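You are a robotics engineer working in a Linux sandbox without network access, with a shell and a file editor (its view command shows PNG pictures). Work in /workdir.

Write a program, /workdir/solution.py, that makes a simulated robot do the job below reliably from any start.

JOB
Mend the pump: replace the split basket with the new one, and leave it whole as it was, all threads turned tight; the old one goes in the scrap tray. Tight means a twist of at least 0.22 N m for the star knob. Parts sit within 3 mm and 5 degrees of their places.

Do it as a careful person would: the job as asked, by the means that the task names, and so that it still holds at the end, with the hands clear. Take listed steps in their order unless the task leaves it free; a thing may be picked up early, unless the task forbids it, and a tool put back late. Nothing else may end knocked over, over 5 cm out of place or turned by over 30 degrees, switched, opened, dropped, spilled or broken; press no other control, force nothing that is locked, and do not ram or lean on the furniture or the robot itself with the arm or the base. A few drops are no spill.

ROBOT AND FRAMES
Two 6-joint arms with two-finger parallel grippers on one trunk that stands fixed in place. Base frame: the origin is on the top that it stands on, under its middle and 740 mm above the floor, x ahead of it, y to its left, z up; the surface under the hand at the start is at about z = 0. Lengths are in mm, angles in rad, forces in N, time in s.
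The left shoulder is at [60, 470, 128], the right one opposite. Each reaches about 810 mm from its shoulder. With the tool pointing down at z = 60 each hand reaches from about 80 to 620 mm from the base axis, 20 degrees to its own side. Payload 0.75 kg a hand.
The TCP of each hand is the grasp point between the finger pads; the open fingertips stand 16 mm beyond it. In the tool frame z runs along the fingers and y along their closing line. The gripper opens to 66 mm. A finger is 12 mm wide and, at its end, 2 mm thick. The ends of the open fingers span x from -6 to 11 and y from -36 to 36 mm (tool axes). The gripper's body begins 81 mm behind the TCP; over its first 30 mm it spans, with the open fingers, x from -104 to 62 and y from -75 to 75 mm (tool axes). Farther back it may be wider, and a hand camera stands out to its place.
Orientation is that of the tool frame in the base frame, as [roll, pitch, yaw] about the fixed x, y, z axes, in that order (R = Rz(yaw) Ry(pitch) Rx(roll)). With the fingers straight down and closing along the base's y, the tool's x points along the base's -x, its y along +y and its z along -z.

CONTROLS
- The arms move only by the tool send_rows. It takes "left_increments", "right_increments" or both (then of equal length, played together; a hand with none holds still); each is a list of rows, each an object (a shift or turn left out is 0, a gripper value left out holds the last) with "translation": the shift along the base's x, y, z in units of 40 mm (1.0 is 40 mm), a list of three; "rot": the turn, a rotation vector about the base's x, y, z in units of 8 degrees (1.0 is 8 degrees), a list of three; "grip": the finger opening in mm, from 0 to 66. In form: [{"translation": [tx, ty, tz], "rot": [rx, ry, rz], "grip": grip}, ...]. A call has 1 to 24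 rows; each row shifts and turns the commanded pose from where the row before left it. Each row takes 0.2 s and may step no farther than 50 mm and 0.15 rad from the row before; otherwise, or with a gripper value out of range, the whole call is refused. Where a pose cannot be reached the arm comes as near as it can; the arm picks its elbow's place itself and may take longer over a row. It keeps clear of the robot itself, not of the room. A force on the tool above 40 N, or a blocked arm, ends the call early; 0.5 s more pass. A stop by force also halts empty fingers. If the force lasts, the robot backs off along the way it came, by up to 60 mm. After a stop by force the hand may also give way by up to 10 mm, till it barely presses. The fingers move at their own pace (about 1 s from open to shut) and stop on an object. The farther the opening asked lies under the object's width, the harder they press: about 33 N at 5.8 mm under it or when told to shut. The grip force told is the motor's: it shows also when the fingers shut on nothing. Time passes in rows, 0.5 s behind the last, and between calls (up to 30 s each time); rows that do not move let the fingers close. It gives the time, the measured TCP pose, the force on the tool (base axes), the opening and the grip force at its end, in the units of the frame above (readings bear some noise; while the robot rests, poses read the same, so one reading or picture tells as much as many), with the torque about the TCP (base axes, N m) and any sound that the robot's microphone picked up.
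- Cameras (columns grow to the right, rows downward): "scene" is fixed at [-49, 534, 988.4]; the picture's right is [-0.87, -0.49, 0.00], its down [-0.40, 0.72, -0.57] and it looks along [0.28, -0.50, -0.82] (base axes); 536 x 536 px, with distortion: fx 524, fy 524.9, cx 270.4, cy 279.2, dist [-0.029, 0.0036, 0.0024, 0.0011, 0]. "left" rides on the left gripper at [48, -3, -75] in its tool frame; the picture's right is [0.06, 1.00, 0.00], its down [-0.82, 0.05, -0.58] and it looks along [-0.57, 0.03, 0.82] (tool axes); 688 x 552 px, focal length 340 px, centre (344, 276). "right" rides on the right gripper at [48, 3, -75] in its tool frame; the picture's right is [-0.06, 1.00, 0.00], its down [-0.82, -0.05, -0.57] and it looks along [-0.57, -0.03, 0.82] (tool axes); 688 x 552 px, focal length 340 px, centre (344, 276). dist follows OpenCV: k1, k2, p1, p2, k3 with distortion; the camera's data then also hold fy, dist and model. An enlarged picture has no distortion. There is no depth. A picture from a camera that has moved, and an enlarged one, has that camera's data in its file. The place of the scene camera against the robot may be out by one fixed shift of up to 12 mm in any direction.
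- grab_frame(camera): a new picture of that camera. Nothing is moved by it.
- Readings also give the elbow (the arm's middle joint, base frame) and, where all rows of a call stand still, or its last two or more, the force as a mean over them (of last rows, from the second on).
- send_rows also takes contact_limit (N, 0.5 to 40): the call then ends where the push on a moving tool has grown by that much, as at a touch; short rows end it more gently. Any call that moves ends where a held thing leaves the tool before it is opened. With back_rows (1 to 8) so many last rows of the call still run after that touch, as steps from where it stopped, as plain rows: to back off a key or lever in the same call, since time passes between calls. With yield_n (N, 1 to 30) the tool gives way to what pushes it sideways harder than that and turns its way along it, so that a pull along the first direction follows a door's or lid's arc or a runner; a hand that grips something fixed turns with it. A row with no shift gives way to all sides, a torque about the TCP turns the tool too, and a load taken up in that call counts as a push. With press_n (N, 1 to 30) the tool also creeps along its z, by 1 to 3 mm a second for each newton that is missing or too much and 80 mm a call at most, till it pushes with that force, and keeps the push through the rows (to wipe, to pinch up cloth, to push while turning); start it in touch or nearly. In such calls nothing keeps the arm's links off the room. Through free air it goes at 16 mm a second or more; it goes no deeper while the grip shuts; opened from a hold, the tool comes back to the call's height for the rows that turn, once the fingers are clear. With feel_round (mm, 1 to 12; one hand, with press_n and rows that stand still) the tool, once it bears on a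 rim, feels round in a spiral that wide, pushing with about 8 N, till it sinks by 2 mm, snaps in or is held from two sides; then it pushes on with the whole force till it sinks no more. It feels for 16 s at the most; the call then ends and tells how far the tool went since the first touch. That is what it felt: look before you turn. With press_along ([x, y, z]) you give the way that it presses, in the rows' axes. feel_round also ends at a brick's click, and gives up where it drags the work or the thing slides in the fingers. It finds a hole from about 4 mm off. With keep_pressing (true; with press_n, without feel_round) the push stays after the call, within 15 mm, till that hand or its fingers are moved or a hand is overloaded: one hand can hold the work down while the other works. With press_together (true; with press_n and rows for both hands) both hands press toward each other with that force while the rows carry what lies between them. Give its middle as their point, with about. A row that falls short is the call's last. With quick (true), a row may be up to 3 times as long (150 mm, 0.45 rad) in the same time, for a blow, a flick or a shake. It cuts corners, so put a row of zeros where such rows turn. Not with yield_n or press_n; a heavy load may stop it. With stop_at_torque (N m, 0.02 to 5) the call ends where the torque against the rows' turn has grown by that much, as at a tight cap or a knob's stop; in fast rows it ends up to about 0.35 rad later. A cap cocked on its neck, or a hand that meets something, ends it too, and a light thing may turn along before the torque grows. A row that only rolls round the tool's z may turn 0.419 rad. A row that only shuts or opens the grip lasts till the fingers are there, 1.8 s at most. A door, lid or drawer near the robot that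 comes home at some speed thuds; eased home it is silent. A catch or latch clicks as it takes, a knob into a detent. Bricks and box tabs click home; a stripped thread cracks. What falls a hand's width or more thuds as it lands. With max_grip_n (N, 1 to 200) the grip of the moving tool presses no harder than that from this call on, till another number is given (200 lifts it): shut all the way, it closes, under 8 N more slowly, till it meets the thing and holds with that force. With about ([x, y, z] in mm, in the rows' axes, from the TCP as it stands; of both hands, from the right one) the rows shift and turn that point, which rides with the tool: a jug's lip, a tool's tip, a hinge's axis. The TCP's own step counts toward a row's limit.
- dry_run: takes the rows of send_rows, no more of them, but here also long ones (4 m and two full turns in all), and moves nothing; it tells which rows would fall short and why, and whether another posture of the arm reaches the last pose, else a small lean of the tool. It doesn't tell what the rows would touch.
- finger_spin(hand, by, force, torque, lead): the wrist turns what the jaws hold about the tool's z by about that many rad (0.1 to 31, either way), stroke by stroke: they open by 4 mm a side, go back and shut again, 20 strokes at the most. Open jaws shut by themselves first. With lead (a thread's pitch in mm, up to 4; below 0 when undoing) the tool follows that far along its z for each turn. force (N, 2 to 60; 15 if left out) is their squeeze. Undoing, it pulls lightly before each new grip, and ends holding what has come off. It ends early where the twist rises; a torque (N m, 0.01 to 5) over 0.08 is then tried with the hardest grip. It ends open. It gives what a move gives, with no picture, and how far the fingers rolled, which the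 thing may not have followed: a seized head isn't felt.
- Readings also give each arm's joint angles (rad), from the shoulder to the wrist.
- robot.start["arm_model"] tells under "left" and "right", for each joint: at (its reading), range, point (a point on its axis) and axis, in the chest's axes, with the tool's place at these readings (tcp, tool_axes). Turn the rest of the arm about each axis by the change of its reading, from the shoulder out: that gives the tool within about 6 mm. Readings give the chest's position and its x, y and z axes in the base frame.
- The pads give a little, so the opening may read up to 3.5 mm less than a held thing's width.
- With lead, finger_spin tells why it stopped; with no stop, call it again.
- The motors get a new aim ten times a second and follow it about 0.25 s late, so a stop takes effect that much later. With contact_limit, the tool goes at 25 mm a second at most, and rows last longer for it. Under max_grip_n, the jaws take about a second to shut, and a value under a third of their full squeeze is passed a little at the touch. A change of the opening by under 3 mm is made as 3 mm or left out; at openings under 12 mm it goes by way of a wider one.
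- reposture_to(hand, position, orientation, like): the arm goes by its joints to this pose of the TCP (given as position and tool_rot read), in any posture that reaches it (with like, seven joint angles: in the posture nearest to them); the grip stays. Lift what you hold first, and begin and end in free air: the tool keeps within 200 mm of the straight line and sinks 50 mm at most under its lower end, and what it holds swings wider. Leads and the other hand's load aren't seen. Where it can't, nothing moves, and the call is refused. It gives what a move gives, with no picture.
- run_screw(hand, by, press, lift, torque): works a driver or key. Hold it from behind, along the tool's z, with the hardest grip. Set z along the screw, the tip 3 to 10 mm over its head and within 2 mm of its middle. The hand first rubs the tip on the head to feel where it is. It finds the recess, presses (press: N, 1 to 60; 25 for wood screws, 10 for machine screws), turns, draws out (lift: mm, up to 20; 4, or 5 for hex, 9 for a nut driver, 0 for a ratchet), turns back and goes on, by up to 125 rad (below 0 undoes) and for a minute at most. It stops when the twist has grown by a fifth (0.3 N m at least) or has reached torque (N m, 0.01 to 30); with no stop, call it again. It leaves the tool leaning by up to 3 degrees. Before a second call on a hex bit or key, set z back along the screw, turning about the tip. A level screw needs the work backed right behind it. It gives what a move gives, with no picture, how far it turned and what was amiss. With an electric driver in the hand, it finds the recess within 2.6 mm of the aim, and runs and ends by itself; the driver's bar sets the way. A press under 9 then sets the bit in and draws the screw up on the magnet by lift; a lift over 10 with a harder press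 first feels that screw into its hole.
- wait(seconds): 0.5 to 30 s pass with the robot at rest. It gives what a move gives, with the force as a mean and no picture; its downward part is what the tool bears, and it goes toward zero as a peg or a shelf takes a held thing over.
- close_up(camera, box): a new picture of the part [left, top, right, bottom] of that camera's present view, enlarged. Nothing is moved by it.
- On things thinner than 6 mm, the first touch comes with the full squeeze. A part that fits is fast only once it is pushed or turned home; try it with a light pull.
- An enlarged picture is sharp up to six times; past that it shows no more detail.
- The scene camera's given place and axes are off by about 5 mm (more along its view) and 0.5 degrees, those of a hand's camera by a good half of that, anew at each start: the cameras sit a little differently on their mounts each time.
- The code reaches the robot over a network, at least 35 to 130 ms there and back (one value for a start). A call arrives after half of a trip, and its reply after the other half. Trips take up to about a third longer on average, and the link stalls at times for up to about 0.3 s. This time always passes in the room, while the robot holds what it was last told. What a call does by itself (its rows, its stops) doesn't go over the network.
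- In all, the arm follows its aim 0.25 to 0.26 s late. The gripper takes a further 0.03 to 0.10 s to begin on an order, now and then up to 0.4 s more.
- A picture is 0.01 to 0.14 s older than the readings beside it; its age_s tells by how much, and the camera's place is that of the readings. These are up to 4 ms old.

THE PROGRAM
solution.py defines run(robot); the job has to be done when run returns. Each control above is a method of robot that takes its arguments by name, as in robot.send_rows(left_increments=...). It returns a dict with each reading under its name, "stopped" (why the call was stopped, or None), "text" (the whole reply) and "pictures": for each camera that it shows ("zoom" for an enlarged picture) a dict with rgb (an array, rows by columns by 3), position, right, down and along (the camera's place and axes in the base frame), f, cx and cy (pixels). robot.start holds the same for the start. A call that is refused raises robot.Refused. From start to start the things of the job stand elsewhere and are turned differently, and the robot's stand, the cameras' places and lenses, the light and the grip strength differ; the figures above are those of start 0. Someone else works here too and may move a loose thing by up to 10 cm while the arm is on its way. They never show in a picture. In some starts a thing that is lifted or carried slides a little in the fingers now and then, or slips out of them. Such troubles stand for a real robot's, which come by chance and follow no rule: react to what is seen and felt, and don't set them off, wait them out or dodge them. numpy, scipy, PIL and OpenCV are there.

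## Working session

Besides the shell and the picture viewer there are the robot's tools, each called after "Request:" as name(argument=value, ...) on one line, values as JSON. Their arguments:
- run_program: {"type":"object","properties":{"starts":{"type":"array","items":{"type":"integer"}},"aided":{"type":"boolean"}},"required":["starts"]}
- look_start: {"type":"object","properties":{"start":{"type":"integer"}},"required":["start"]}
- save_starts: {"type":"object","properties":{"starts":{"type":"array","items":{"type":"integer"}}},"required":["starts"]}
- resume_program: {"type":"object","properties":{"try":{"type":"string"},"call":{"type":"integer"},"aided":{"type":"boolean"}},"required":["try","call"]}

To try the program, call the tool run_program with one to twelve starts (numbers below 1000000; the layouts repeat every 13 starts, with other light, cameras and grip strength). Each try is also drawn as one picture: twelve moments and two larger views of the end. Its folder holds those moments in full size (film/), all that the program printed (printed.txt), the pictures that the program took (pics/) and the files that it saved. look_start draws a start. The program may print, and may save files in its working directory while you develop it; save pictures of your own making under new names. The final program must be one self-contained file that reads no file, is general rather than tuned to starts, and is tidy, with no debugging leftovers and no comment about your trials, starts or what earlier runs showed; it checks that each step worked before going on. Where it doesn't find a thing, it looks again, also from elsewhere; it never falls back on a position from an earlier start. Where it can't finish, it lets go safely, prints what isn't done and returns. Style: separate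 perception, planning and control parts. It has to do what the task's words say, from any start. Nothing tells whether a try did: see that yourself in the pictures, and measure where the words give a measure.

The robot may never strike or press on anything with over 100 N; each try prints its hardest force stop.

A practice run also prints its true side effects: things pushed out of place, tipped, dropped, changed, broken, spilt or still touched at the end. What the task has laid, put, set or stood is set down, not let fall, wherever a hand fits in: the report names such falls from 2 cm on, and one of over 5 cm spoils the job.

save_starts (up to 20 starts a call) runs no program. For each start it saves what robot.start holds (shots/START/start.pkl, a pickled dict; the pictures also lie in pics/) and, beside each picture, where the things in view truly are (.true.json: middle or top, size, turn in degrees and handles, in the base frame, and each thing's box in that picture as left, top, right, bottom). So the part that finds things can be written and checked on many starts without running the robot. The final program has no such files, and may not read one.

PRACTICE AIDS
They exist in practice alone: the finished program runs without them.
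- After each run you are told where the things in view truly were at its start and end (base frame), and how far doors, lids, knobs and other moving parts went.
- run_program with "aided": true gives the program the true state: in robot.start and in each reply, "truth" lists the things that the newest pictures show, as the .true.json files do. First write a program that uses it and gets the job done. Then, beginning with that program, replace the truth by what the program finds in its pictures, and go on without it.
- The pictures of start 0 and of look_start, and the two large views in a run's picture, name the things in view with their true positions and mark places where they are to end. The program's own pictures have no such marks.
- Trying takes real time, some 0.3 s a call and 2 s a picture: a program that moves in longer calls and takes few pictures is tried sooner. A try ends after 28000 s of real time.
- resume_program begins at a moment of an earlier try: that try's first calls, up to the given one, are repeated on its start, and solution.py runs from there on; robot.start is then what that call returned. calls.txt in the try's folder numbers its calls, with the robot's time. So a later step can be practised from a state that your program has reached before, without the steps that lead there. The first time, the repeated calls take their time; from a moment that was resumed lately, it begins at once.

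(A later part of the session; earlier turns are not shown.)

View /tmp/m.png

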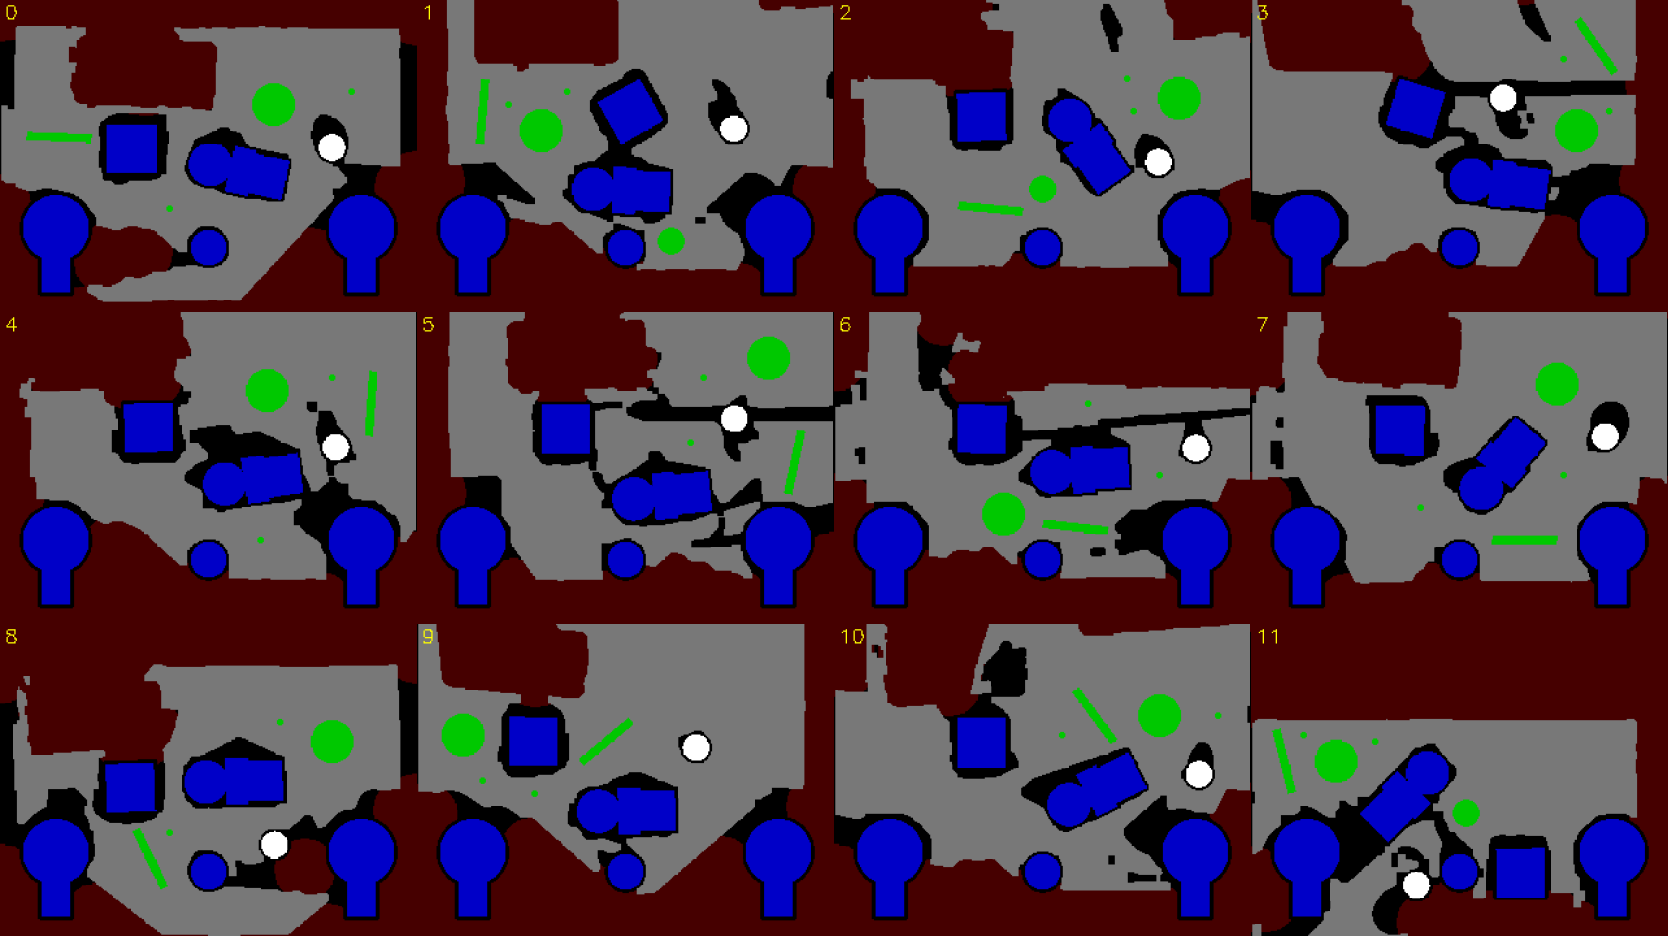

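```bash
cd /workdir && wc -l src/*.py
```

```text
   106 src/a_geom.py
   140 src/b_shape.py
   117 src/c_parts.py
   209 src/d_view.py
    34 src/e_hand.py
   175 src/e_scan.py
    53 src/f_error.py
    70 src/f_world.py
    84 src/g_kin.py
   330 src/h_plan.py
   288 src/k_arm.py
   393 src/m_hand.py
   188 src/n_scout.py
   149 src/z_main.py
  2336 total
```

```bash
cd /workdir && cat src/a_geom.py src/b_shape.py src/c_parts.py
```

```text
import math
from collections import namedtuple
from contextlib import suppress
from dataclasses import dataclass, field
from functools import lru_cache

import cv2
import numpy as np
from scipy.sparse.csgraph import dijkstra
from scipy.spatial.transform import Rotation

# =============================================================================
# Geometry.  Poses are 4 x 4 matrices; lengths are in mm, angles in rad.
# =============================================================================

DEG, TURN = math.pi / 180, 2 * math.pi
UP = np.array([0.0, 0.0, 1.0])


def rotation(vector):
    return Rotation.from_rotvec(vector).as_matrix()


def rotation_vector(matrix):
    return Rotation.from_matrix(matrix).as_rotvec()


def turn_y(angle):
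    c, s = math.cos(angle), math.sin(angle)
    return np.array([[c, 0, s], [0, 1, 0], [-s, 0, c]])


def turn_z(angle):
    c, s = math.cos(angle), math.sin(angle)
    return np.array([[c, -s, 0], [s, c, 0], [0, 0, 1]])


def pose(position=(0, 0, 0), axes=None):
    result = np.eye(4)
    result[:3, 3] = position
    if axes is not None:
        result[:3, :3] = axes
    return result


def upright(x, y, z=0.0, yaw=0.0):
    return pose((x, y, z), rotation(UP * yaw))


def levelled(frame, z):
    """The upright frame at height z over or under frame."""
    return upright(frame[0, 3], frame[1, 3], z, yaw_of(frame))


def inverse(frame):
    return pose(-frame[:3, :3].T @ frame[:3, 3], frame[:3, :3].T)


def transform(frame, points):
    return np.asarray(points, float) @ frame[:3, :3].T + frame[:3, 3]


def within(frame, points):
    """Points in a frame's own axes."""
    return (points - frame[:3, 3]) @ frame[:3, :3]


def shifted(frame, shift):
    return pose(frame[:3, 3] + shift, frame[:3, :3])


def nudge(change, pivot):
    """The motion that turns by change[3:] about pivot and then shifts by change[:3]."""
    turn = rotation(change[3:])
    return pose(pivot + change[:3] - turn @ pivot, turn)


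def difference(goal, frame):
    """Shift and rotation vector that take frame to goal."""
    return np.r_[goal[:3, 3] - frame[:3, 3], rotation_vector(goal[:3, :3] @ frame[:3, :3].T)]


def yaw_of(frame):
    return math.atan2(frame[1, 0], frame[0, 0])


def lean_of(frame):
    return math.acos(np.clip(frame[2, 2], -1, 1))


def bearing(vector):
    return math.atan2(vector[1], vector[0])


def wrap(angle, period=TURN):
    return (angle + period / 2) % period - period / 2


def length(vector):
    return float(np.linalg.norm(vector))


def spread(*deviations):
    """Covariance of a pose from its deviations: three in mm, three in degrees."""
    return np.diag((np.array(deviations, float) * [1, 1, 1, DEG, DEG, DEG]) ** 2)



# =============================================================================
# Perception: shapes made of edges and solids
# =============================================================================

ANY, BRIGHT, RED, YELLOW, DARK = range(5)   # how a face differs from what lies past its edge

Cylinder = namedtuple("Cylinder", "radius bottom top bore cue frame")
Box = namedtuple("Box", "low high frame")


@dataclass
class Shape:
    """Edges to look for, and solids that hide things and are kept clear of.

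    An edge point is a row: position (3), tangent (3), direction off its face (3), cue.
    """
    edges: np.ndarray = field(default_factory=lambda: np.zeros((0, 10)))
    cylinders: list = field(default_factory=list)
    boxes: list = field(default_factory=list)

    def __add__(self, other):
        return Shape(np.vstack([self.edges, other.edges]), self.cylinders + other.cylinders, self.boxes + other.boxes)

    def placed(self, frame):
        edges = self.edges.copy()
        edges[:, :9] = (edges[:, :9].reshape(-1, 3) @ frame[:3, :3].T).reshape(-1, 9)
        edges[:, :3] += frame[:3, 3]
        return Shape(edges, *([s._replace(frame=frame @ s.frame) for s in solids] for solids in (self.cylinders, self.boxes)))

    def edges_from(self, eye):
        """All edge points, with the outlines of the cylinders that have a cue, as seen from eye."""
        rows = [self.edges]
        for c in self.cylinders:
            offset = within(c.frame, eye)[:2]
            for side in (-1, 1) if c.cue is not None and length(offset) > 2 * c.radius else ():
                out = turn_z(bearing(offset) + side * math.acos(c.radius / length(offset)))[:, 0]
                rows.append(line(c.radius * out + UP * c.bottom, c.radius * out + UP * c.top, out, c.cue, 2.5).placed(c.frame).edges)
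        return np.vstack(rows)

    def hides(self, eye, points, slack=0.8):
        """Which points lie behind the solids, seen from eye (all in the shape's frame)."""
        hidden = np.zeros(len(points), bool)

        def slab(start, ray, low, high):
            ray = np.where(np.abs(ray) < 1e-9, 1e-9, ray)
            a, b = (low + slack - start) / ray, (high - slack - start) / ray
            return np.minimum(a, b), np.maximum(a, b)

        for c in self.cylinders:
            start, ray = within(c.frame, points), (eye - points) @ c.frame[:3, :3]
            a = (ray[:, :2] ** 2).sum(1) + 1e-9
            b = (start[:, :2] * ray[:, :2]).sum(1)

            def inside(radius):
                root = np.sqrt(np.maximum(b * b - a * ((start[:, :2] ** 2).sum(1) - radius ** 2), 0))
                return (-b - root) / a, (-b + root) / a

            (low, high), (near, far) = slab(start[:, 2], ray[:, 2], c.bottom, c.top), inside(c.radius - slack)
            enter, leave = np.maximum(np.maximum(low, near), 0), np.minimum(np.minimum(high, far), 1)
            blocked = enter < leave
            if c.bore:
                near, far = inside(c.bore + slack)
                blocked &= (enter < near) | (far < leave)
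            hidden |= blocked
        for low, high, frame in self.boxes:
            enter, leave = slab(within(frame, points), (eye - points) @ frame[:3, :3], low, high)
            hidden |= np.maximum(enter.max(1), 0) < np.minimum(leave.min(1), 1)
        return hidden

    def gap(self, points):
        """Distances from points to the nearest solid, below 0 inside one."""
        def distance(beyond):
            return np.linalg.norm(np.maximum(beyond, 0), axis=-1) + np.minimum(beyond.max(-1), 0)

        gaps = np.full(points.shape[:-1], 1e4)
        for c in self.cylinders:
            local = within(c.frame, points)
            gaps = np.minimum(gaps, distance(np.stack([np.hypot(local[..., 0], local[..., 1]) - c.radius,
                                                       np.maximum(c.bottom - local[..., 2], local[..., 2] - c.top)], -1)))
        for low, high, frame in self.boxes:
            local = within(frame, points)
            gaps = np.minimum(gaps, distance(np.maximum(low - local, local - high)))
        return gaps

    def skin(self, step=22.0):
        """Points on the surfaces of the solids."""
        def marks(low, high):
            return np.linspace(low, high, math.ceil((high - low) / step) + 1)

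        points = []
        for c in self.cylinders:
            levels = [(c.radius, z) for z in marks(c.bottom, c.top)] + [(r, c.bottom) for r in marks(0, c.radius)[:-1]]
            points += list(transform(c.frame, [(r * math.cos(a), r * math.sin(a), z) for r, z in levels for a in
                                               np.linspace(0, TURN, max(1, math.ceil(TURN * r / step)), endpoint=False)]))
        for low, high, frame in self.boxes:
            grid = np.stack(np.meshgrid(*map(marks, low, high)), -1).reshape(-1, 3)
            points += list(transform(frame, grid[((grid == low) | (grid == high)).any(1)]))
        return np.array(points)


def curve(points, tangents, outs, cue):
    rows = np.zeros((len(points), 10))
    rows[:, :3], rows[:, 3:6], rows[:, 6:9], rows[:, 9] = points, tangents, outs, cue
    return Shape(rows)


def line(start, end, out, cue, step=4.0):
    start, end = np.array(start, float), np.array(end, float)
    count = max(2, round(length(end - start) / step))
    share = (np.arange(count)[:, None] + 0.5) / count
    return curve(start + share * (end - start), (end - start) / length(end - start), out, cue)


def ring(radius, z, cue, count, centre=(0, 0), hole=False):
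    """A level circle: the outer edge of a face, or with hole its inner edge."""
    angle = (np.arange(count) + 0.5) * TURN / count
    out = np.c_[np.cos(angle), np.sin(angle), np.zeros(count)]
    return curve(radius * out + (*centre, z), np.cross(UP, out), -out if hole else out, cue)


def rectangle(half_x, half_y, z, cue, step=4.0, corner=0.0):
    shape = Shape()
    for s in (-1, 1):
        shape += line((s * half_x, corner - half_y, z), (s * half_x, half_y - corner, z), (s, 0, 0), cue, step)
        shape += line((corner - half_x, s * half_y, z), (half_x - corner, s * half_y, z), (0, s, 0), cue, step)
    return shape


def cylinder(radius, bottom, top, centre=(0, 0), cue=None, bore=0.0):
    return Shape(cylinders=[Cylinder(radius, bottom, top, bore, cue, pose((*centre, 0)))])


def box(low, high):
    return Shape(boxes=[Box(np.array(low, float), np.array(high, float), np.eye(4))])


def joined(shapes):
    return sum(shapes, Shape())


# =============================================================================
# Perception: the parts.  Each frame lies in the middle of the part's underside;
# the pump's lies on the table under the strainer pot, x toward the motor.
# =============================================================================

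STUD_Y, STUD_TOP, RIM_Z = 84.0, 233.6, 165.0
BASKET_Z, LID_Z, BAR_Z, KNOB_Z = 53.0, 158.0, 209.0, 223.0
TRAY_FLOOR, TRAY_RIM, TAB_LENGTH = 4.0, 35.0, 40.0
PITCH, THREAD = 1.25, 7.5   # of the studs; a knob comes free that far over its seat


def star(z, cue):
    def outline(a):
        return (18.43 + 1.52 * np.cos(6 * a))[:, None] * np.c_[np.cos(a), np.sin(a), np.zeros(len(a))]
    angle = (np.arange(60) + 0.5) * math.pi / 30
    tangent = outline(angle + 1e-3) - outline(angle - 1e-3)
    tangent /= np.linalg.norm(tangent, axis=1)[:, None]
    return curve(outline(angle) + UP * z, tangent, np.cross(tangent, UP), cue)


def stud(y):
    return (cylinder(6.5, 170, 208.7, (0, y), ANY) + ring(6.5, 208.7, ANY, 12, (0, y))
            + cylinder(4, 208.7, STUD_TOP - 1, (0, y), ANY) + ring(3.1, STUD_TOP, ANY, 10, (0, y)))


KNOB = star(26.9, ANY) + star(15.1, RED) + cylinder(18, 14, 27.5) + cylinder(10.7, 0, 13, cue=RED)
BAR = (rectangle(100, 13, 14, ANY, 5) + box((-100, -13, 0), (100, 13, 14))
       + joined(ring(4.8, 14, ANY, 12, (s * STUD_Y, 0), hole=True) for s in (-1, 1)))
LID = (ring(65.9, 13.4, ANY, 72) + ring(47.9, 13.4, ANY, 48) + cylinder(66, 6, 13.4) + cylinder(52, 0, 6)
       + cylinder(42, 13, 29) + cylinder(17.6, 32, 51, cue=ANY) + ring(17.6, 51, ANY, 24))
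BASKET = (ring(51, 100, ANY, 60) + ring(39.7, 100, BRIGHT, 48, hole=True) + rectangle(19.7, 4.6, 126, ANY, 3, 2)
          + joined(line((s * 22, t * 4.1, 99.5), (s * 38, t * 4.1, 99.5), (0, t, 0), BRIGHT, 2.5)
                   for s in (-1, 1) for t in (-1, 1))
          + box((-20, -4.6, 97), (20, 4.6, 126)) + cylinder(51, 96, 99.5) + cylinder(41, 0, 96))
TRAY = (rectangle(80, 80, TRAY_RIM, YELLOW, 7, 10) + rectangle(74.5, 74.5, 1, YELLOW, 7, 10)
        + box((-74.5, -74.5, 0), (74.5, 74.5, 25)) + box((-79, -79, 25), (79, 79, TRAY_RIM)))
PUMP = (ring(27, 174.4, BRIGHT, 36, (97.9, 0)) + ring(16.7, 174.4, BRIGHT, 24, (97.9, 0), hole=True)
        + stud(STUD_Y) + stud(-STUD_Y) + cylinder(27, 140, 174, (97.9, 0))
        + cylinder(67, 0, RIM_Z, bore=54) + box((-12, 66, 145), (12, 96, RIM_Z)) + box((-12, -96, 145), (12, -66, RIM_Z))
        + box((-90, -28, 60), (-60, 28, 135)) + box((60, -72, 0), (130, 72, 150)) + box((130, -62, 0), (236, 62, 160)))
OPEN_POT = ring(67, RIM_Z, ANY, 72)

# With the sides that show once a part has fallen over
WHOLE_KNOB = KNOB + star(26.9, RED) + ring(10.7, 0, RED, 30) + cylinder(18.5, 15, 27, cue=RED)
WHOLE_BASKET = (Shape(BASKET.edges, boxes=BASKET.boxes) + cylinder(51, 96, 99.5) + ring(51, 96, ANY, 60) + ring(34.5, 0, ANY, 48)
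                + joined(cylinder(35.2 + z / 10, z, z + 12, cue=ANY) for z in range(0, 96, 12))
                + joined(line((s * 20, t * 4.6, 102), (s * 20, t * 4.6, 124), (s, t, 0), ANY, 2) for s in (-1, 1) for t in (-1, 1)))


@dataclass(frozen=True, eq=False)
class Kind:
    """What a loose part looks like and how it is held."""
    shape: Shape
    period: float          # the turn after which it looks the same; 0 for a round one
    handle: float = 0.0    # the height on it at which the pads take it
    depth: float = 0.0     # the tool's z there
    width: float = 0.0     # the opening that the fingers read on it
    flat: bool = False     # whether it can only be taken across its y
    weight: float = 0.5    # N
    entry: float = 0.0     # how far over its place on the pump its close fit begins
    play: float = 0.0      # how far it may be off sideways there
    whole: Shape = None    # what it looks like when it does not stand upright
    leans: tuple = ()      # the angles, in degrees, at which it may come to rest after a fall

    @property
    def middle(self):
        return UP * self.shape.edges[:, 2].max() / 2

    def resting(self, lean):
        """Its frame when it leans by so much on a level top, with its middle over the origin."""
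        axes = turn_y(lean * DEG)
        return pose(-(axes @ self.middle) * (1, 1, 0) - UP * (self.whole.skin(8) @ axes[2]).min(), axes)


STAR_KNOB = Kind(KNOB, TURN / 6, handle=21, depth=5, width=38.5, weight=0.2, entry=3.1, play=1.0,
                 whole=WHOLE_KNOB, leans=(0, 57, 90, 180))
CLAMP_BAR = Kind(BAR, math.pi, handle=8.5, depth=11, width=25.6, flat=True, weight=2.0, entry=24.6, play=1.0,
                 whole=BAR, leans=(0, 12))
STRAINER_LID = Kind(LID, 0.0, handle=43.5, depth=8, width=35, weight=1.5, entry=7.0, play=1.5,
                    whole=LID, leans=(0, 20, 40))
STRAINER_BASKET = Kind(BASKET, math.pi, handle=115, depth=5, width=8.5, flat=True, entry=16.0, play=2.0,
                       whole=WHOLE_BASKET, leans=(0, 62, 82))
SCRAP_TRAY = Kind(TRAY, TURN / 4)


@dataclass(eq=False)
class Part:
    name: str
    kind: Kind
    seat: np.ndarray = None     # where it belongs, in the pump's frame
    mount: np.ndarray = None    # where it is in the pump's frame, while it is on the pump
    frame: np.ndarray = None    # where it stands or lies, while it is neither on the pump nor held
    berth: np.ndarray = None    # the place on the table that is kept for it
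    trail: np.ndarray = None    # the point at which it was last known to be
    tight: bool = False         # whether it has been tightened, for a knob

    @property
    def fallen(self):
        """Whether it lies somewhere, rather than stands on the table or in the tray."""
        return self.frame is not None and (lean_of(self.frame) > DEG or self.frame[2, 3] > TRAY_FLOOR)

    @property
    def rolls(self):
        """Whether it is a fallen basket, which turns in the fingers till they have its tab flat or by its ends."""
        return self.fallen and self.kind is STRAINER_BASKET

    @property
    def flat(self):
        return self.kind.flat and not self.rolls

    @property
    def width(self):
        """The most that the fingers may read on it."""
        return TAB_LENGTH if self.rolls else self.kind.width
```

```bash
cd /workdir && cat src/d_view.py src/e_hand.py src/e_scan.py
```

```text
# =============================================================================
# Perception: fitting a shape to a picture
# =============================================================================


class View:
    """A picture, with the pose that its camera is believed to have."""

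    def __init__(self, picture, frame=None):
        self.rgb = picture["rgb"]
        self.height, self.width = self.rgb.shape[:2]
        self.focal = np.array([picture["f"], picture.get("fy", picture["f"])])
        self.centre = np.array([picture["cx"], picture["cy"]]) - 0.5
        self.dist = picture.get("dist")
        if frame is None:
            axes = np.column_stack([picture[name] for name in ("right", "down", "along")])
            frame = pose(picture["position"], Rotation.from_matrix(axes).as_matrix())
        self.frame = frame
        self.blocked = np.zeros((self.height, self.width), np.uint8)
        smooth = cv2.GaussianBlur(self.rgb.astype(np.float32), (0, 0), 0.7)
        red, green, blue = cv2.split(smooth + 12)
        self.layers = cv2.merge([np.sqrt((red + green + blue) / 3) / 4,
                                 (red - green) / (red + green) * 1.6,
                                 (green - blue) / (green + blue) * 1.6])

    @property
    def eye(self):
        return self.frame[:3, 3]

    def project(self, points):
        """Pixels and depths of points."""
        local = within(self.frame, points)
        depth = local[..., 2]
        plane = local[..., :2] / np.maximum(depth, 1.0)[..., None]
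        if self.dist is not None:
            k1, k2, p1, p2, k3 = self.dist
            x, y = np.clip(plane[..., 0], -1.5, 1.5), np.clip(plane[..., 1], -1.5, 1.5)
            r2 = x * x + y * y
            gain = 1 + r2 * (k1 + r2 * (k2 + r2 * k3))
            plane = np.stack([x * gain + 2 * p1 * x * y + p2 * (r2 + 2 * x * x),
                              y * gain + p1 * (r2 + 2 * y * y) + 2 * p2 * x * y], -1)
        return plane * self.focal + self.centre, depth

    def shows(self, points, margin=4):
        """Which points fall in the picture, clear of its blocked parts."""
        pixel, depth = self.project(points)
        inside = ((depth > 15) & (pixel.min(-1) >= margin)
                  & (pixel[..., 0] < self.width - margin) & (pixel[..., 1] < self.height - margin))
        pixel = np.where(inside[..., None], pixel, 0).astype(int)
        return inside & (self.blocked[pixel[..., 1], pixel[..., 0]] == 0)

    def block(self, points, margin=0.0):
        """Block the convex outline of points, widened by margin mm."""
        pixels, depth = self.project(points)
        if depth.min() > 15:
            outline = cv2.convexHull(np.round(np.clip(pixels, -5000, 5000)).astype(np.int32))
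            cv2.fillConvexPoly(self.blocked, outline, 1)
            cv2.polylines(self.blocked, [outline], True, 1, 1 + min(250, round(2 * margin * self.focal[0] / depth.min())))

    def sample(self, image, pixels):
        grid = np.ascontiguousarray(pixels, np.float32)
        return cv2.remap(image, grid, None, cv2.INTER_LINEAR, borderMode=cv2.BORDER_REPLICATE)


def in_sight(shape, edges, eye):
    """Which edge points the shape itself lets be seen; coloured ones count on its outline only."""
    seen = ~shape.hides(eye, edges[:, :3])
    coloured = np.isin(edges[:, 9], (RED, YELLOW))
    if coloured.any():
        beside = edges[coloured, :3] + 3 * edges[coloured, 6:9]
        seen[coloured] &= ~shape.hides(2 * beside - eye, beside)
    return seen


def hidden_by(others, eye, points):
    """Which points lie behind any of the (shape, frame) pairs."""
    hidden = np.zeros(len(points), bool)
    for shape, frame in others:
        hidden |= shape.hides(within(frame, eye), within(frame, points), -1.0)
    return hidden


def visible_edges(view, shape, frame, others=()):
    """The shape's edge points that the view should show; others are (shape, frame) in the way."""
    eye = within(frame, view.eye)
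    edges = shape.edges_from(eye)
    points = transform(frame, edges[:, :3])
    keep = view.shows(points) & in_sight(shape, edges, eye) & ~hidden_by(others, view.eye, points)
    edges = edges[keep]
    pixels, _ = view.project(points[keep])
    ahead, _ = view.project(transform(frame, edges[:, :3] + 0.5 * edges[:, 3:6]))
    scale = 0.5 * view.focal[0] / np.maximum(view.project(points[keep])[1], 1)
    return edges[np.linalg.norm(ahead - pixels, axis=1) > 0.2 * scale]


def edge_pixels(view, edges, frame):
    """Pixels of edge points, and the unit normals there that point off their faces."""
    pixels, _ = view.project(transform(frame, edges[:, :3]))
    tangent = view.project(transform(frame, edges[:, :3] + 0.5 * edges[:, 3:6]))[0] - pixels
    out = view.project(transform(frame, edges[:, :3] + 0.5 * edges[:, 6:9]))[0] - pixels
    normal = np.c_[tangent[:, 1], -tangent[:, 0]] / np.maximum(np.linalg.norm(tangent, axis=1), 1e-9)[:, None]
    return pixels, normal * np.where((normal * out).sum(1) < 0, -1, 1)[:, None]


def contrast(slope, cues):
    """How strongly the slopes of the three layers (last axis) speak for the cues."""
    light, red, yellow = slope[..., 0], slope[..., 1], slope[..., 2]
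    by_cue = [np.sqrt(light ** 2 + red ** 2 + yellow ** 2), -light, -red, -yellow, light]
    return np.choose(np.asarray(cues, int), by_cue)


def find_edges(view, pixels, normals, cues, reach):
    """Search along each normal; gives the offset of the likeliest edge and its weight."""
    count = int(reach) + 3
    steps = np.arange(-count, count + 1)
    grid = pixels[:, None] + steps[None, :, None] * normals[:, None]
    sideways = np.c_[-normals[:, 1], normals[:, 0]][:, None]
    profile = np.mean([view.sample(view.layers, grid + s * sideways) for s in (-2, -1, 0, 1, 2)], axis=0)
    slope = contrast((profile[:, 2:] - profile[:, :-2]) / 2, cues[:, None])
    left, middle, right = slope[:, :-2], slope[:, 1:-1], slope[:, 2:]
    offset = steps[2:-2] + np.clip(0.5 * (left - right) / np.minimum(left - 2 * middle + right, -1e-9), -0.5, 0.5)
    strength = np.where((middle > np.maximum(left, 0)) & (middle >= right), middle, 0)
    weight = np.clip((strength - 0.012) / 0.03, 0, 1)
    best = np.argmax(weight * np.sqrt(strength) * np.exp(-2 * (offset / reach) ** 2), axis=1)
    index = np.arange(len(pixels))
    return offset[index, best], weight[index, best]


@dataclass
class Fit:
    frame: np.ndarray        # the fitted pose
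    information: np.ndarray  # what the picture alone tells about a nudge about the pivot
    support: float           # share of the expected edge points that were found in place
    count: int               # number of expected edge points

    def is_good(self, support=0.6, count=24):
        return self.support >= support and self.count >= count


def fit_shape(view, shape, frame, doubt, pivot=None, others=(), reach=12.0, start=None):
    """Move shape from frame until its edges match the picture's.

    doubt is the covariance of frame as a nudge about pivot; start is a better first guess.
    """
    pivot = frame[:3, 3] if pivot is None else pivot
    prior = np.linalg.inv(doubt)
    change = np.zeros(6)
    if start is not None:
        motion = start @ inverse(frame)
        change = np.r_[transform(motion, pivot) - pivot, rotation_vector(motion[:3, :3])]
    probes = np.diag([0.05, 0.05, 0.05, 3e-4, 3e-4, 3e-4])
    information, support, count = np.zeros((6, 6)), 0.0, 0
    for search in [r for r in (32, 24, 16, 12, 8, 6, 4) if r <= reach] + [3, 2.5, 2.5]:
        now = nudge(change, pivot) @ frame
        edges = visible_edges(view, shape, now, others)
        if len(edges) < 8:
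            return Fit(frame, np.zeros((6, 6)), 0.0, len(edges))
        pixels, normals = edge_pixels(view, edges, now)
        offset, weight = find_edges(view, pixels, normals, edges[:, 9], search)
        jacobian = np.column_stack([
            ((view.project(transform(nudge(change + probe, pivot) @ frame, edges[:, :3]))[0] - pixels)
             * normals).sum(1) / probe.sum() for probe in probes])
        step = np.zeros(6)
        for tolerance in (search, search / 2, search / 3, search / 3):
            trust = weight / (1 + ((offset - jacobian @ step) / tolerance) ** 2) ** 2 / (0.7 + search / 3) ** 2
            information = jacobian.T @ (trust[:, None] * jacobian)
            step = np.linalg.solve(information + prior, jacobian.T @ (trust * offset) - prior @ change)
        change += step
        support = float(np.mean((weight > 0.2) & (np.abs(offset - jacobian @ step) < 1.2)))
        count = len(edges)
    return Fit(nudge(change, pivot) @ frame, information, support, count)


def best_shifts(view, shape, frame, radius, others=(), keep=3):
    """Poses near frame at which the outline, slid up to radius pixels over the picture, matches best, with scores."""
    edges = visible_edges(view, shape, frame, others)
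    if len(edges) < 8:
        return []
    edges = edges[::1 + len(edges) // 250]
    pixels, normals = edge_pixels(view, edges, frame)
    layers = cv2.GaussianBlur(view.layers, (0, 0), 2.5)
    steps = np.arange(-(radius // 3), radius // 3 + 1) * 3.0
    shifts = np.stack(np.meshgrid(steps, steps), -1).reshape(-1, 2)
    grid = pixels[:, None] + shifts[None]
    slope = view.sample(layers, grid + 3 * normals[:, None]) - view.sample(layers, grid - 3 * normals[:, None])
    free = view.sample(view.blocked, grid) == 0
    score = (np.clip(contrast(slope, edges[:, 9:]), -0.1, 0.3) * free).mean(0).reshape(len(steps), -1).astype(np.float32)
    peaks = np.flatnonzero(score >= cv2.dilate(score, np.ones((5, 5))))
    depth = view.project(transform(frame, edges[:, :3]).mean(0))[1]
    return [(score.flat[i], shifted(frame, view.frame[:3, :2] @ shifts[i] * depth / view.focal[0]))
            for i in peaks[np.argsort(-score.flat[peaks])[:keep]]]


def best_of(fits):
    """The fit that explains most, where one that shows little of the shape counts for less."""
    most = max(fit.count for fit in fits)
    return max(fits, key=lambda fit: fit.support * min(fit.count, 0.8 * most))


def search_shape(view, shape, frame, doubt, pivot=None, others=(), radius=45):
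    """Like fit_shape, for a frame that may be out by up to radius pixels and turned in the picture."""
    middle = transform(frame, shape.edges[:, :3].mean(0))
    ray = (middle - view.eye) / length(middle - view.eye)
    turns = min(2, int(math.sqrt(ray @ doubt[3:, 3:] @ ray) / (2 * DEG))) if radius > 24 else 0
    guesses = [guess for turn in range(-turns, turns + 1) for guess in
               best_shifts(view, shape, nudge(np.r_[0, 0, 0, ray * turn * 4.5 * DEG], middle) @ frame, radius, others)]
    starts = [None] + [start for _, start in sorted(guesses, key=lambda guess: -guess[0])[:3 + turns]]
    return best_of([fit_shape(view, shape, frame, doubt, pivot, others, 12, start) for start in starts])

def finger_shape(opening):
    """The outline of the two fingers as the hand camera sees it, in the tool frame."""
    shape = Shape()
    for s in (-1, 1):
        near, far, root, back, heel = finger_corners(opening, s)[:5]
        shape += line(near, far, (0, -s, 0), DARK, 1.0) + line(far, root, (0, -s, 0), DARK, 2.0)
        shape += line(back, heel, (1, 0, 1), DARK, 1.5)
    return shape


def finger_corners(opening, side):
    corners = np.array([[8.05, 0.05, 16.1], [-1.4, -0.15, 15.5], [-19.7, 5.0, -35.0],
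                        [8.05, 2.05, 16.1], [15.6, 17.0, -20.0], [20.5, 26.7, -43.3],
                        [-29.0, 7.5, -60.0], [19.5, 12.0, -32.0], [19.5, 70.0, -32.0], [-29.0, 70.0, -60.0]])
    return (corners + (0, opening / 2, 0)) * (1, side, 1)


def mask_fingers(view, tool, opening):
    """Block the parts of a hand camera's view that its own fingers cover."""
    for side in (-1, 1):
        pixels = view.project(transform(tool, finger_corners(opening, side)))[0]
        for corners in ([3, 0, 1, 6, 9, 5], [7, 8, 9, 6]):
            cv2.fillPoly(view.blocked, [np.round(pixels[corners]).astype(np.int32)], 1)
    view.blocked = cv2.dilate(view.blocked, np.ones((9, 9), np.uint8))


def camera_mount(pictures, given):
    """How a camera truly sits on its hand, from pictures of the wide open fingers before different grounds."""
    view = View(dict(pictures[0], rgb=np.max([picture["rgb"] for picture in pictures], axis=0)), given)
    shape = finger_shape(OPEN)
    guesses = [guess for depth in range(-14, 15, 2) for guess in best_shifts(view, shape, pose(depth * given[:3, 2]), 54, keep=1)]
    fit = fit_shape(view, shape, np.eye(4), spread(3, 3, 3, 0.3, 0.3, 0.3), reach=6, start=max(guesses, key=lambda guess: guess[0])[1])
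    return inverse(fit.frame) @ given if fit.is_good(0.7) else None


# =============================================================================
# Perception: searching a wide area, and the free parts of the table
# =============================================================================


SHOULDERS = ((60, 470), (60, -470))


def level_grid(centre, half, step, z):
    """Points on a level square; rows run along y, columns along x."""
    marks = np.arange(-round(half / step), round(half / step) + 1) * step
    x, y = np.meshgrid(centre[0] + marks, centre[1] + marks)
    return np.stack([x, y, np.full_like(x, z)], -1)


def level_slopes(view, grid, step):
    """The slopes of the picture's layers along x and y over a grid; 0 where it is not in view."""
    pixels, depth = view.project(grid)
    seen = view.shows(grid)
    stride = step * view.focal[0] / np.median(depth[seen]) if seen.any() else 1.0
    layers = view.sample(cv2.GaussianBlur(view.layers, (0, 0), max(0.3, 0.4 * stride)), pixels)
    layers = cv2.GaussianBlur(layers, (0, 0), 0.8)
    return [np.gradient(layers, axis=axis) * seen[..., None] for axis in (1, 0)]


def flattened(shape, yaw, eye):
    """The edge points that eye sees of a turned shape, slid along its rays onto a few levels, with their normals there and cues."""
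    edges = shape.edges_from(eye @ turn_z(yaw))
    edges = edges[in_sight(shape, edges, eye @ turn_z(yaw))]
    edges = Shape(edges[::1 + len(edges) // 130]).placed(upright(0, 0, 0, yaw)).edges
    rays = (edges[:, :3] - eye) / (edges[:, 2:3] - eye[2])
    points = edges[:, :3] - rays * wrap(edges[:, 2:3], 6)
    normals, outs = np.cross(edges[:, 3:6] - rays * edges[:, 5:6], UP), edges[:, 6:9] - rays * edges[:, 8:9]
    return points, normals * np.sign((normals * outs).sum(1))[:, None], edges[:, 9]


def scan(view, shape, period, centre, half, keep=5):
    """The likeliest upright frames of shape, on the level of centre and up to half mm from it."""
    radius = np.linalg.norm(shape.edges[:, :2], axis=1).max()
    step = max(radius / 60, 1.2 * length(centre - view.eye) / view.focal[0], 1.2)
    border, size = round((radius + 8) / step), 2 * round(half / step) + 1
    slopes, answers = {}, {}

    def answer(z, cue, sector):
        if z not in slopes:
            slopes[z] = level_slopes(view, level_grid(centre, (size // 2 + border) * step, step, centre[2] + z), step)
        if (z, cue, sector) not in answers:
            (along_x, along_y), c, s = slopes[z], math.cos(sector * TURN / 16), math.sin(sector * TURN / 16)
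            across, along = contrast(c * along_x + s * along_y, cue), contrast(c * along_y - s * along_x, cue)
            answers[z, cue, sector] = np.clip(across - 0.7 * np.abs(along), -0.03, 0.03 if cue == ANY else 0.08)
        return answers[z, cue, sector]

    yaws = np.linspace(0, period, max(1, math.ceil(period * radius / step / 3)), endpoint=False)
    scores = np.zeros((len(yaws), size, size), np.float32)
    for score, yaw in zip(scores, yaws):
        points, normals, cues = flattened(shape, yaw, view.eye - centre)
        for point, normal, cue in zip(points, normals, cues):
            column, row = np.clip(border + np.round(point[:2] / step).astype(int), 0, 2 * border)
            sector = round(bearing(normal) / TURN * 16) % 16
            score += answer(round(point[2]), int(cue), sector)[row:row + size, column:column + size] / len(points)
    frames, places = [], level_grid(centre, half, step, centre[2])
    for _ in range(keep):
        turn, row, column = np.unravel_index(np.argmax(scores), scores.shape)
        frames.append(upright(*places[row, column], yaws[turn]))
        alike = np.abs(wrap(yaws - yaws[turn], period or TURN)) * radius < 50
        scores[alike, max(0, row - 5):row + 6, max(0, column - 5):column + 6] = -1
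    return frames


def by_merit(fits):
    return sorted(fits, key=lambda fit: -fit.support * min(fit.count, 60))


def candidates(view, shape, period, centre, half, taken=(), others=()):
    """Fits of an upright shape in an area, away from the taken frames, best first."""
    frames = [frame for frame in scan(view, shape, period, centre, half)
              if all(length((frame - other)[:2, 3]) > 35 for other in taken)]
    return by_merit(search_shape(view, shape, frame, spread(6, 6, 6, 1, 1, 3), None, others, 9) for frame in frames)


def free_doubt(view, kind, frame):
    """How far a fallen part may lie from frame, most of all along the line of sight and about its own axis; and the pivot."""
    middle = transform(frame, kind.middle)
    ray, axis = np.r_[10 * (middle - view.eye) / length(middle - view.eye), 0, 0, 0], np.r_[0, 0, 0, 12 * DEG * frame[:3, 2]]
    return spread(5, 5, 5, 5, 5, 5) + np.outer(ray, ray) + np.outer(axis, axis), middle


def fit_freely(view, kind, frame, others, radius):
    """Fit a part that need not stand upright and may be rolled any way about its axis."""
    rolls = {STAR_KNOB: (0, -20, 20), STRAINER_BASKET: (0, -30, 30, -60, 60, 90)}.get(kind, (0,))
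    return best_of([search_shape(view, kind.whole, frame @ upright(0, 0, 0, roll * DEG), *free_doubt(view, kind, frame), others, radius)
                    for roll in rolls])


def fallen_candidates(view, kind, areas, others):
    """Fits of a part that has come to rest in any way in one of the areas (middle and half side), best first."""
    frames = []
    for lean in kind.leans:
        rest = kind.resting(lean)
        shape, period = kind.whole.placed(rest), TURN if lean % 180 else kind.period
        frames += [frame @ rest for centre, half in areas for frame in scan(view, shape, period, centre, half, 3)]
    return by_merit(fit_shape(view, kind.whole, frame, *free_doubt(view, kind, frame), others) for frame in frames)


def followed(view, shape, period, frame, taken, others):
    """Where a thing has been moved to; frame itself, unless the view clearly shows it gone and nearby."""
    fit = search_shape(view, shape, frame, spread(6, 6, 3, 0.3, 0.3, 2), None, others, 9)
    if fit.is_good(0.0, 28) and not fit.is_good(0.5):
        for fit in candidates(view, shape, period, frame[:3, 3], 130, taken, others)[:1]:
            if fit.is_good(0.65):
                return levelled(fit.frame, frame[2, 3])
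    return frame


class Table:
    """A map of the table top that has been seen to be bare, and of the wide areas in which anything may stand."""

    CENTRE, HALF, STEP = (200.0, 0.0), 640, 4.0
    TALLEST = 275.0     # of the things that may stand there

    def __init__(self):
        self.grid = level_grid(self.CENTRE, self.HALF, self.STEP, 0.0)
        self.bare = np.zeros(self.grid.shape[:2], bool)
        self.votes, self.depth = np.zeros(self.bare.shape), np.zeros(self.bare.shape)
        self.from_unknown = np.full(self.bare.shape, -1e3)

    def depths(self, area):
        return cv2.distanceTransform(area.astype(np.uint8), cv2.DIST_L2, 5) * self.STEP

    def observe(self, view, weight, known, things):
        """Add the even surface round and between the known things on the table, unless things hide it."""
        seen = view.shows(self.grid) & (np.linalg.norm(self.grid - view.eye, axis=-1) < 1.9 * view.eye[2])
        seen[seen] = ~things.hides(view.eye, self.grid[seen], -8.0)
        rgb = cv2.medianBlur(view.sample(view.rgb, view.project(self.grid)[0]), 5)
        red, green, blue = cv2.split(np.log(cv2.GaussianBlur(rgb.astype(np.float32), (0, 0), 1.0) + 15))
        colour = np.stack([(red + green + blue) / 3, 4 * (red - green), 4 * (green - blue)], -1)
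        even = seen & (np.linalg.norm(np.gradient(colour, axis=(0, 1)), axis=(0, -1)) < 0.055)
        feet = np.vstack([known.skin()[:, :2], SHOULDERS])
        sure = self.bare | ((self.grid[..., :2] > feet.min(0)) & (self.grid[..., :2] < feet.max(0))).all(-1)
        near, bare = sure | (known.gap(self.grid) < 60), np.zeros_like(even)
        for sample in self.patches(even, sure, 500):
            unlike = np.linalg.norm(colour - np.median(colour[sample & sure], axis=0), axis=-1)
            bare |= np.any([bare] + self.patches(even & (unlike < 0.45), near & (unlike < 0.25), 30), axis=0)
        self.votes += np.where(bare, 1.0, np.where(even, -0.25, -0.7) * seen) * weight
        self.bare = cv2.morphologyEx((self.votes > 0).astype(np.uint8), cv2.MORPH_CLOSE, np.ones((5, 5))) > 0
        self.bare[[0, -1]] = self.bare[:, [0, -1]] = False
        self.depth = self.depths(self.bare)
        unknown = ~self.bare & (things.gap(self.grid + UP * 10) > 10)
        unknown &= self.depths(self.depths(unknown) < 70) < 95
        self.from_unknown = self.depths(~unknown) - self.depths(unknown)

    @staticmethod
    def patches(area, seeds, least):
        """The connected parts of an area that hold at least so many of the seeds."""
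        labels = cv2.connectedComponents(cv2.morphologyEx(area.astype(np.uint8), cv2.MORPH_OPEN, np.ones((5, 5))), connectivity=4)[1]
        return [labels == label for label in np.flatnonzero(np.bincount(labels[seeds]) >= least) if label > 0]

    def rule_out(self, point):
        """Take a place that has turned out to be of no use off the map."""
        self.bare &= np.linalg.norm((self.grid - point)[..., :2], axis=-1) > 45
        self.depth = self.depths(self.bare)

    def cells(self, points):
        index = np.clip(np.round((points[..., :2] - self.grid[0, 0, :2]) / self.STEP).astype(int), 0, len(self.depth) - 1)
        return index[..., 1], index[..., 0]

    def room(self, points):
        """How far points lie inside the bare parts."""
        return self.depth[self.cells(points)]

    def clearance(self, points):
        """How far points lie beside or over whatever may stand in the unknown areas."""
        return np.maximum(self.from_unknown[self.cells(points)], points[..., 2] - self.TALLEST)
```

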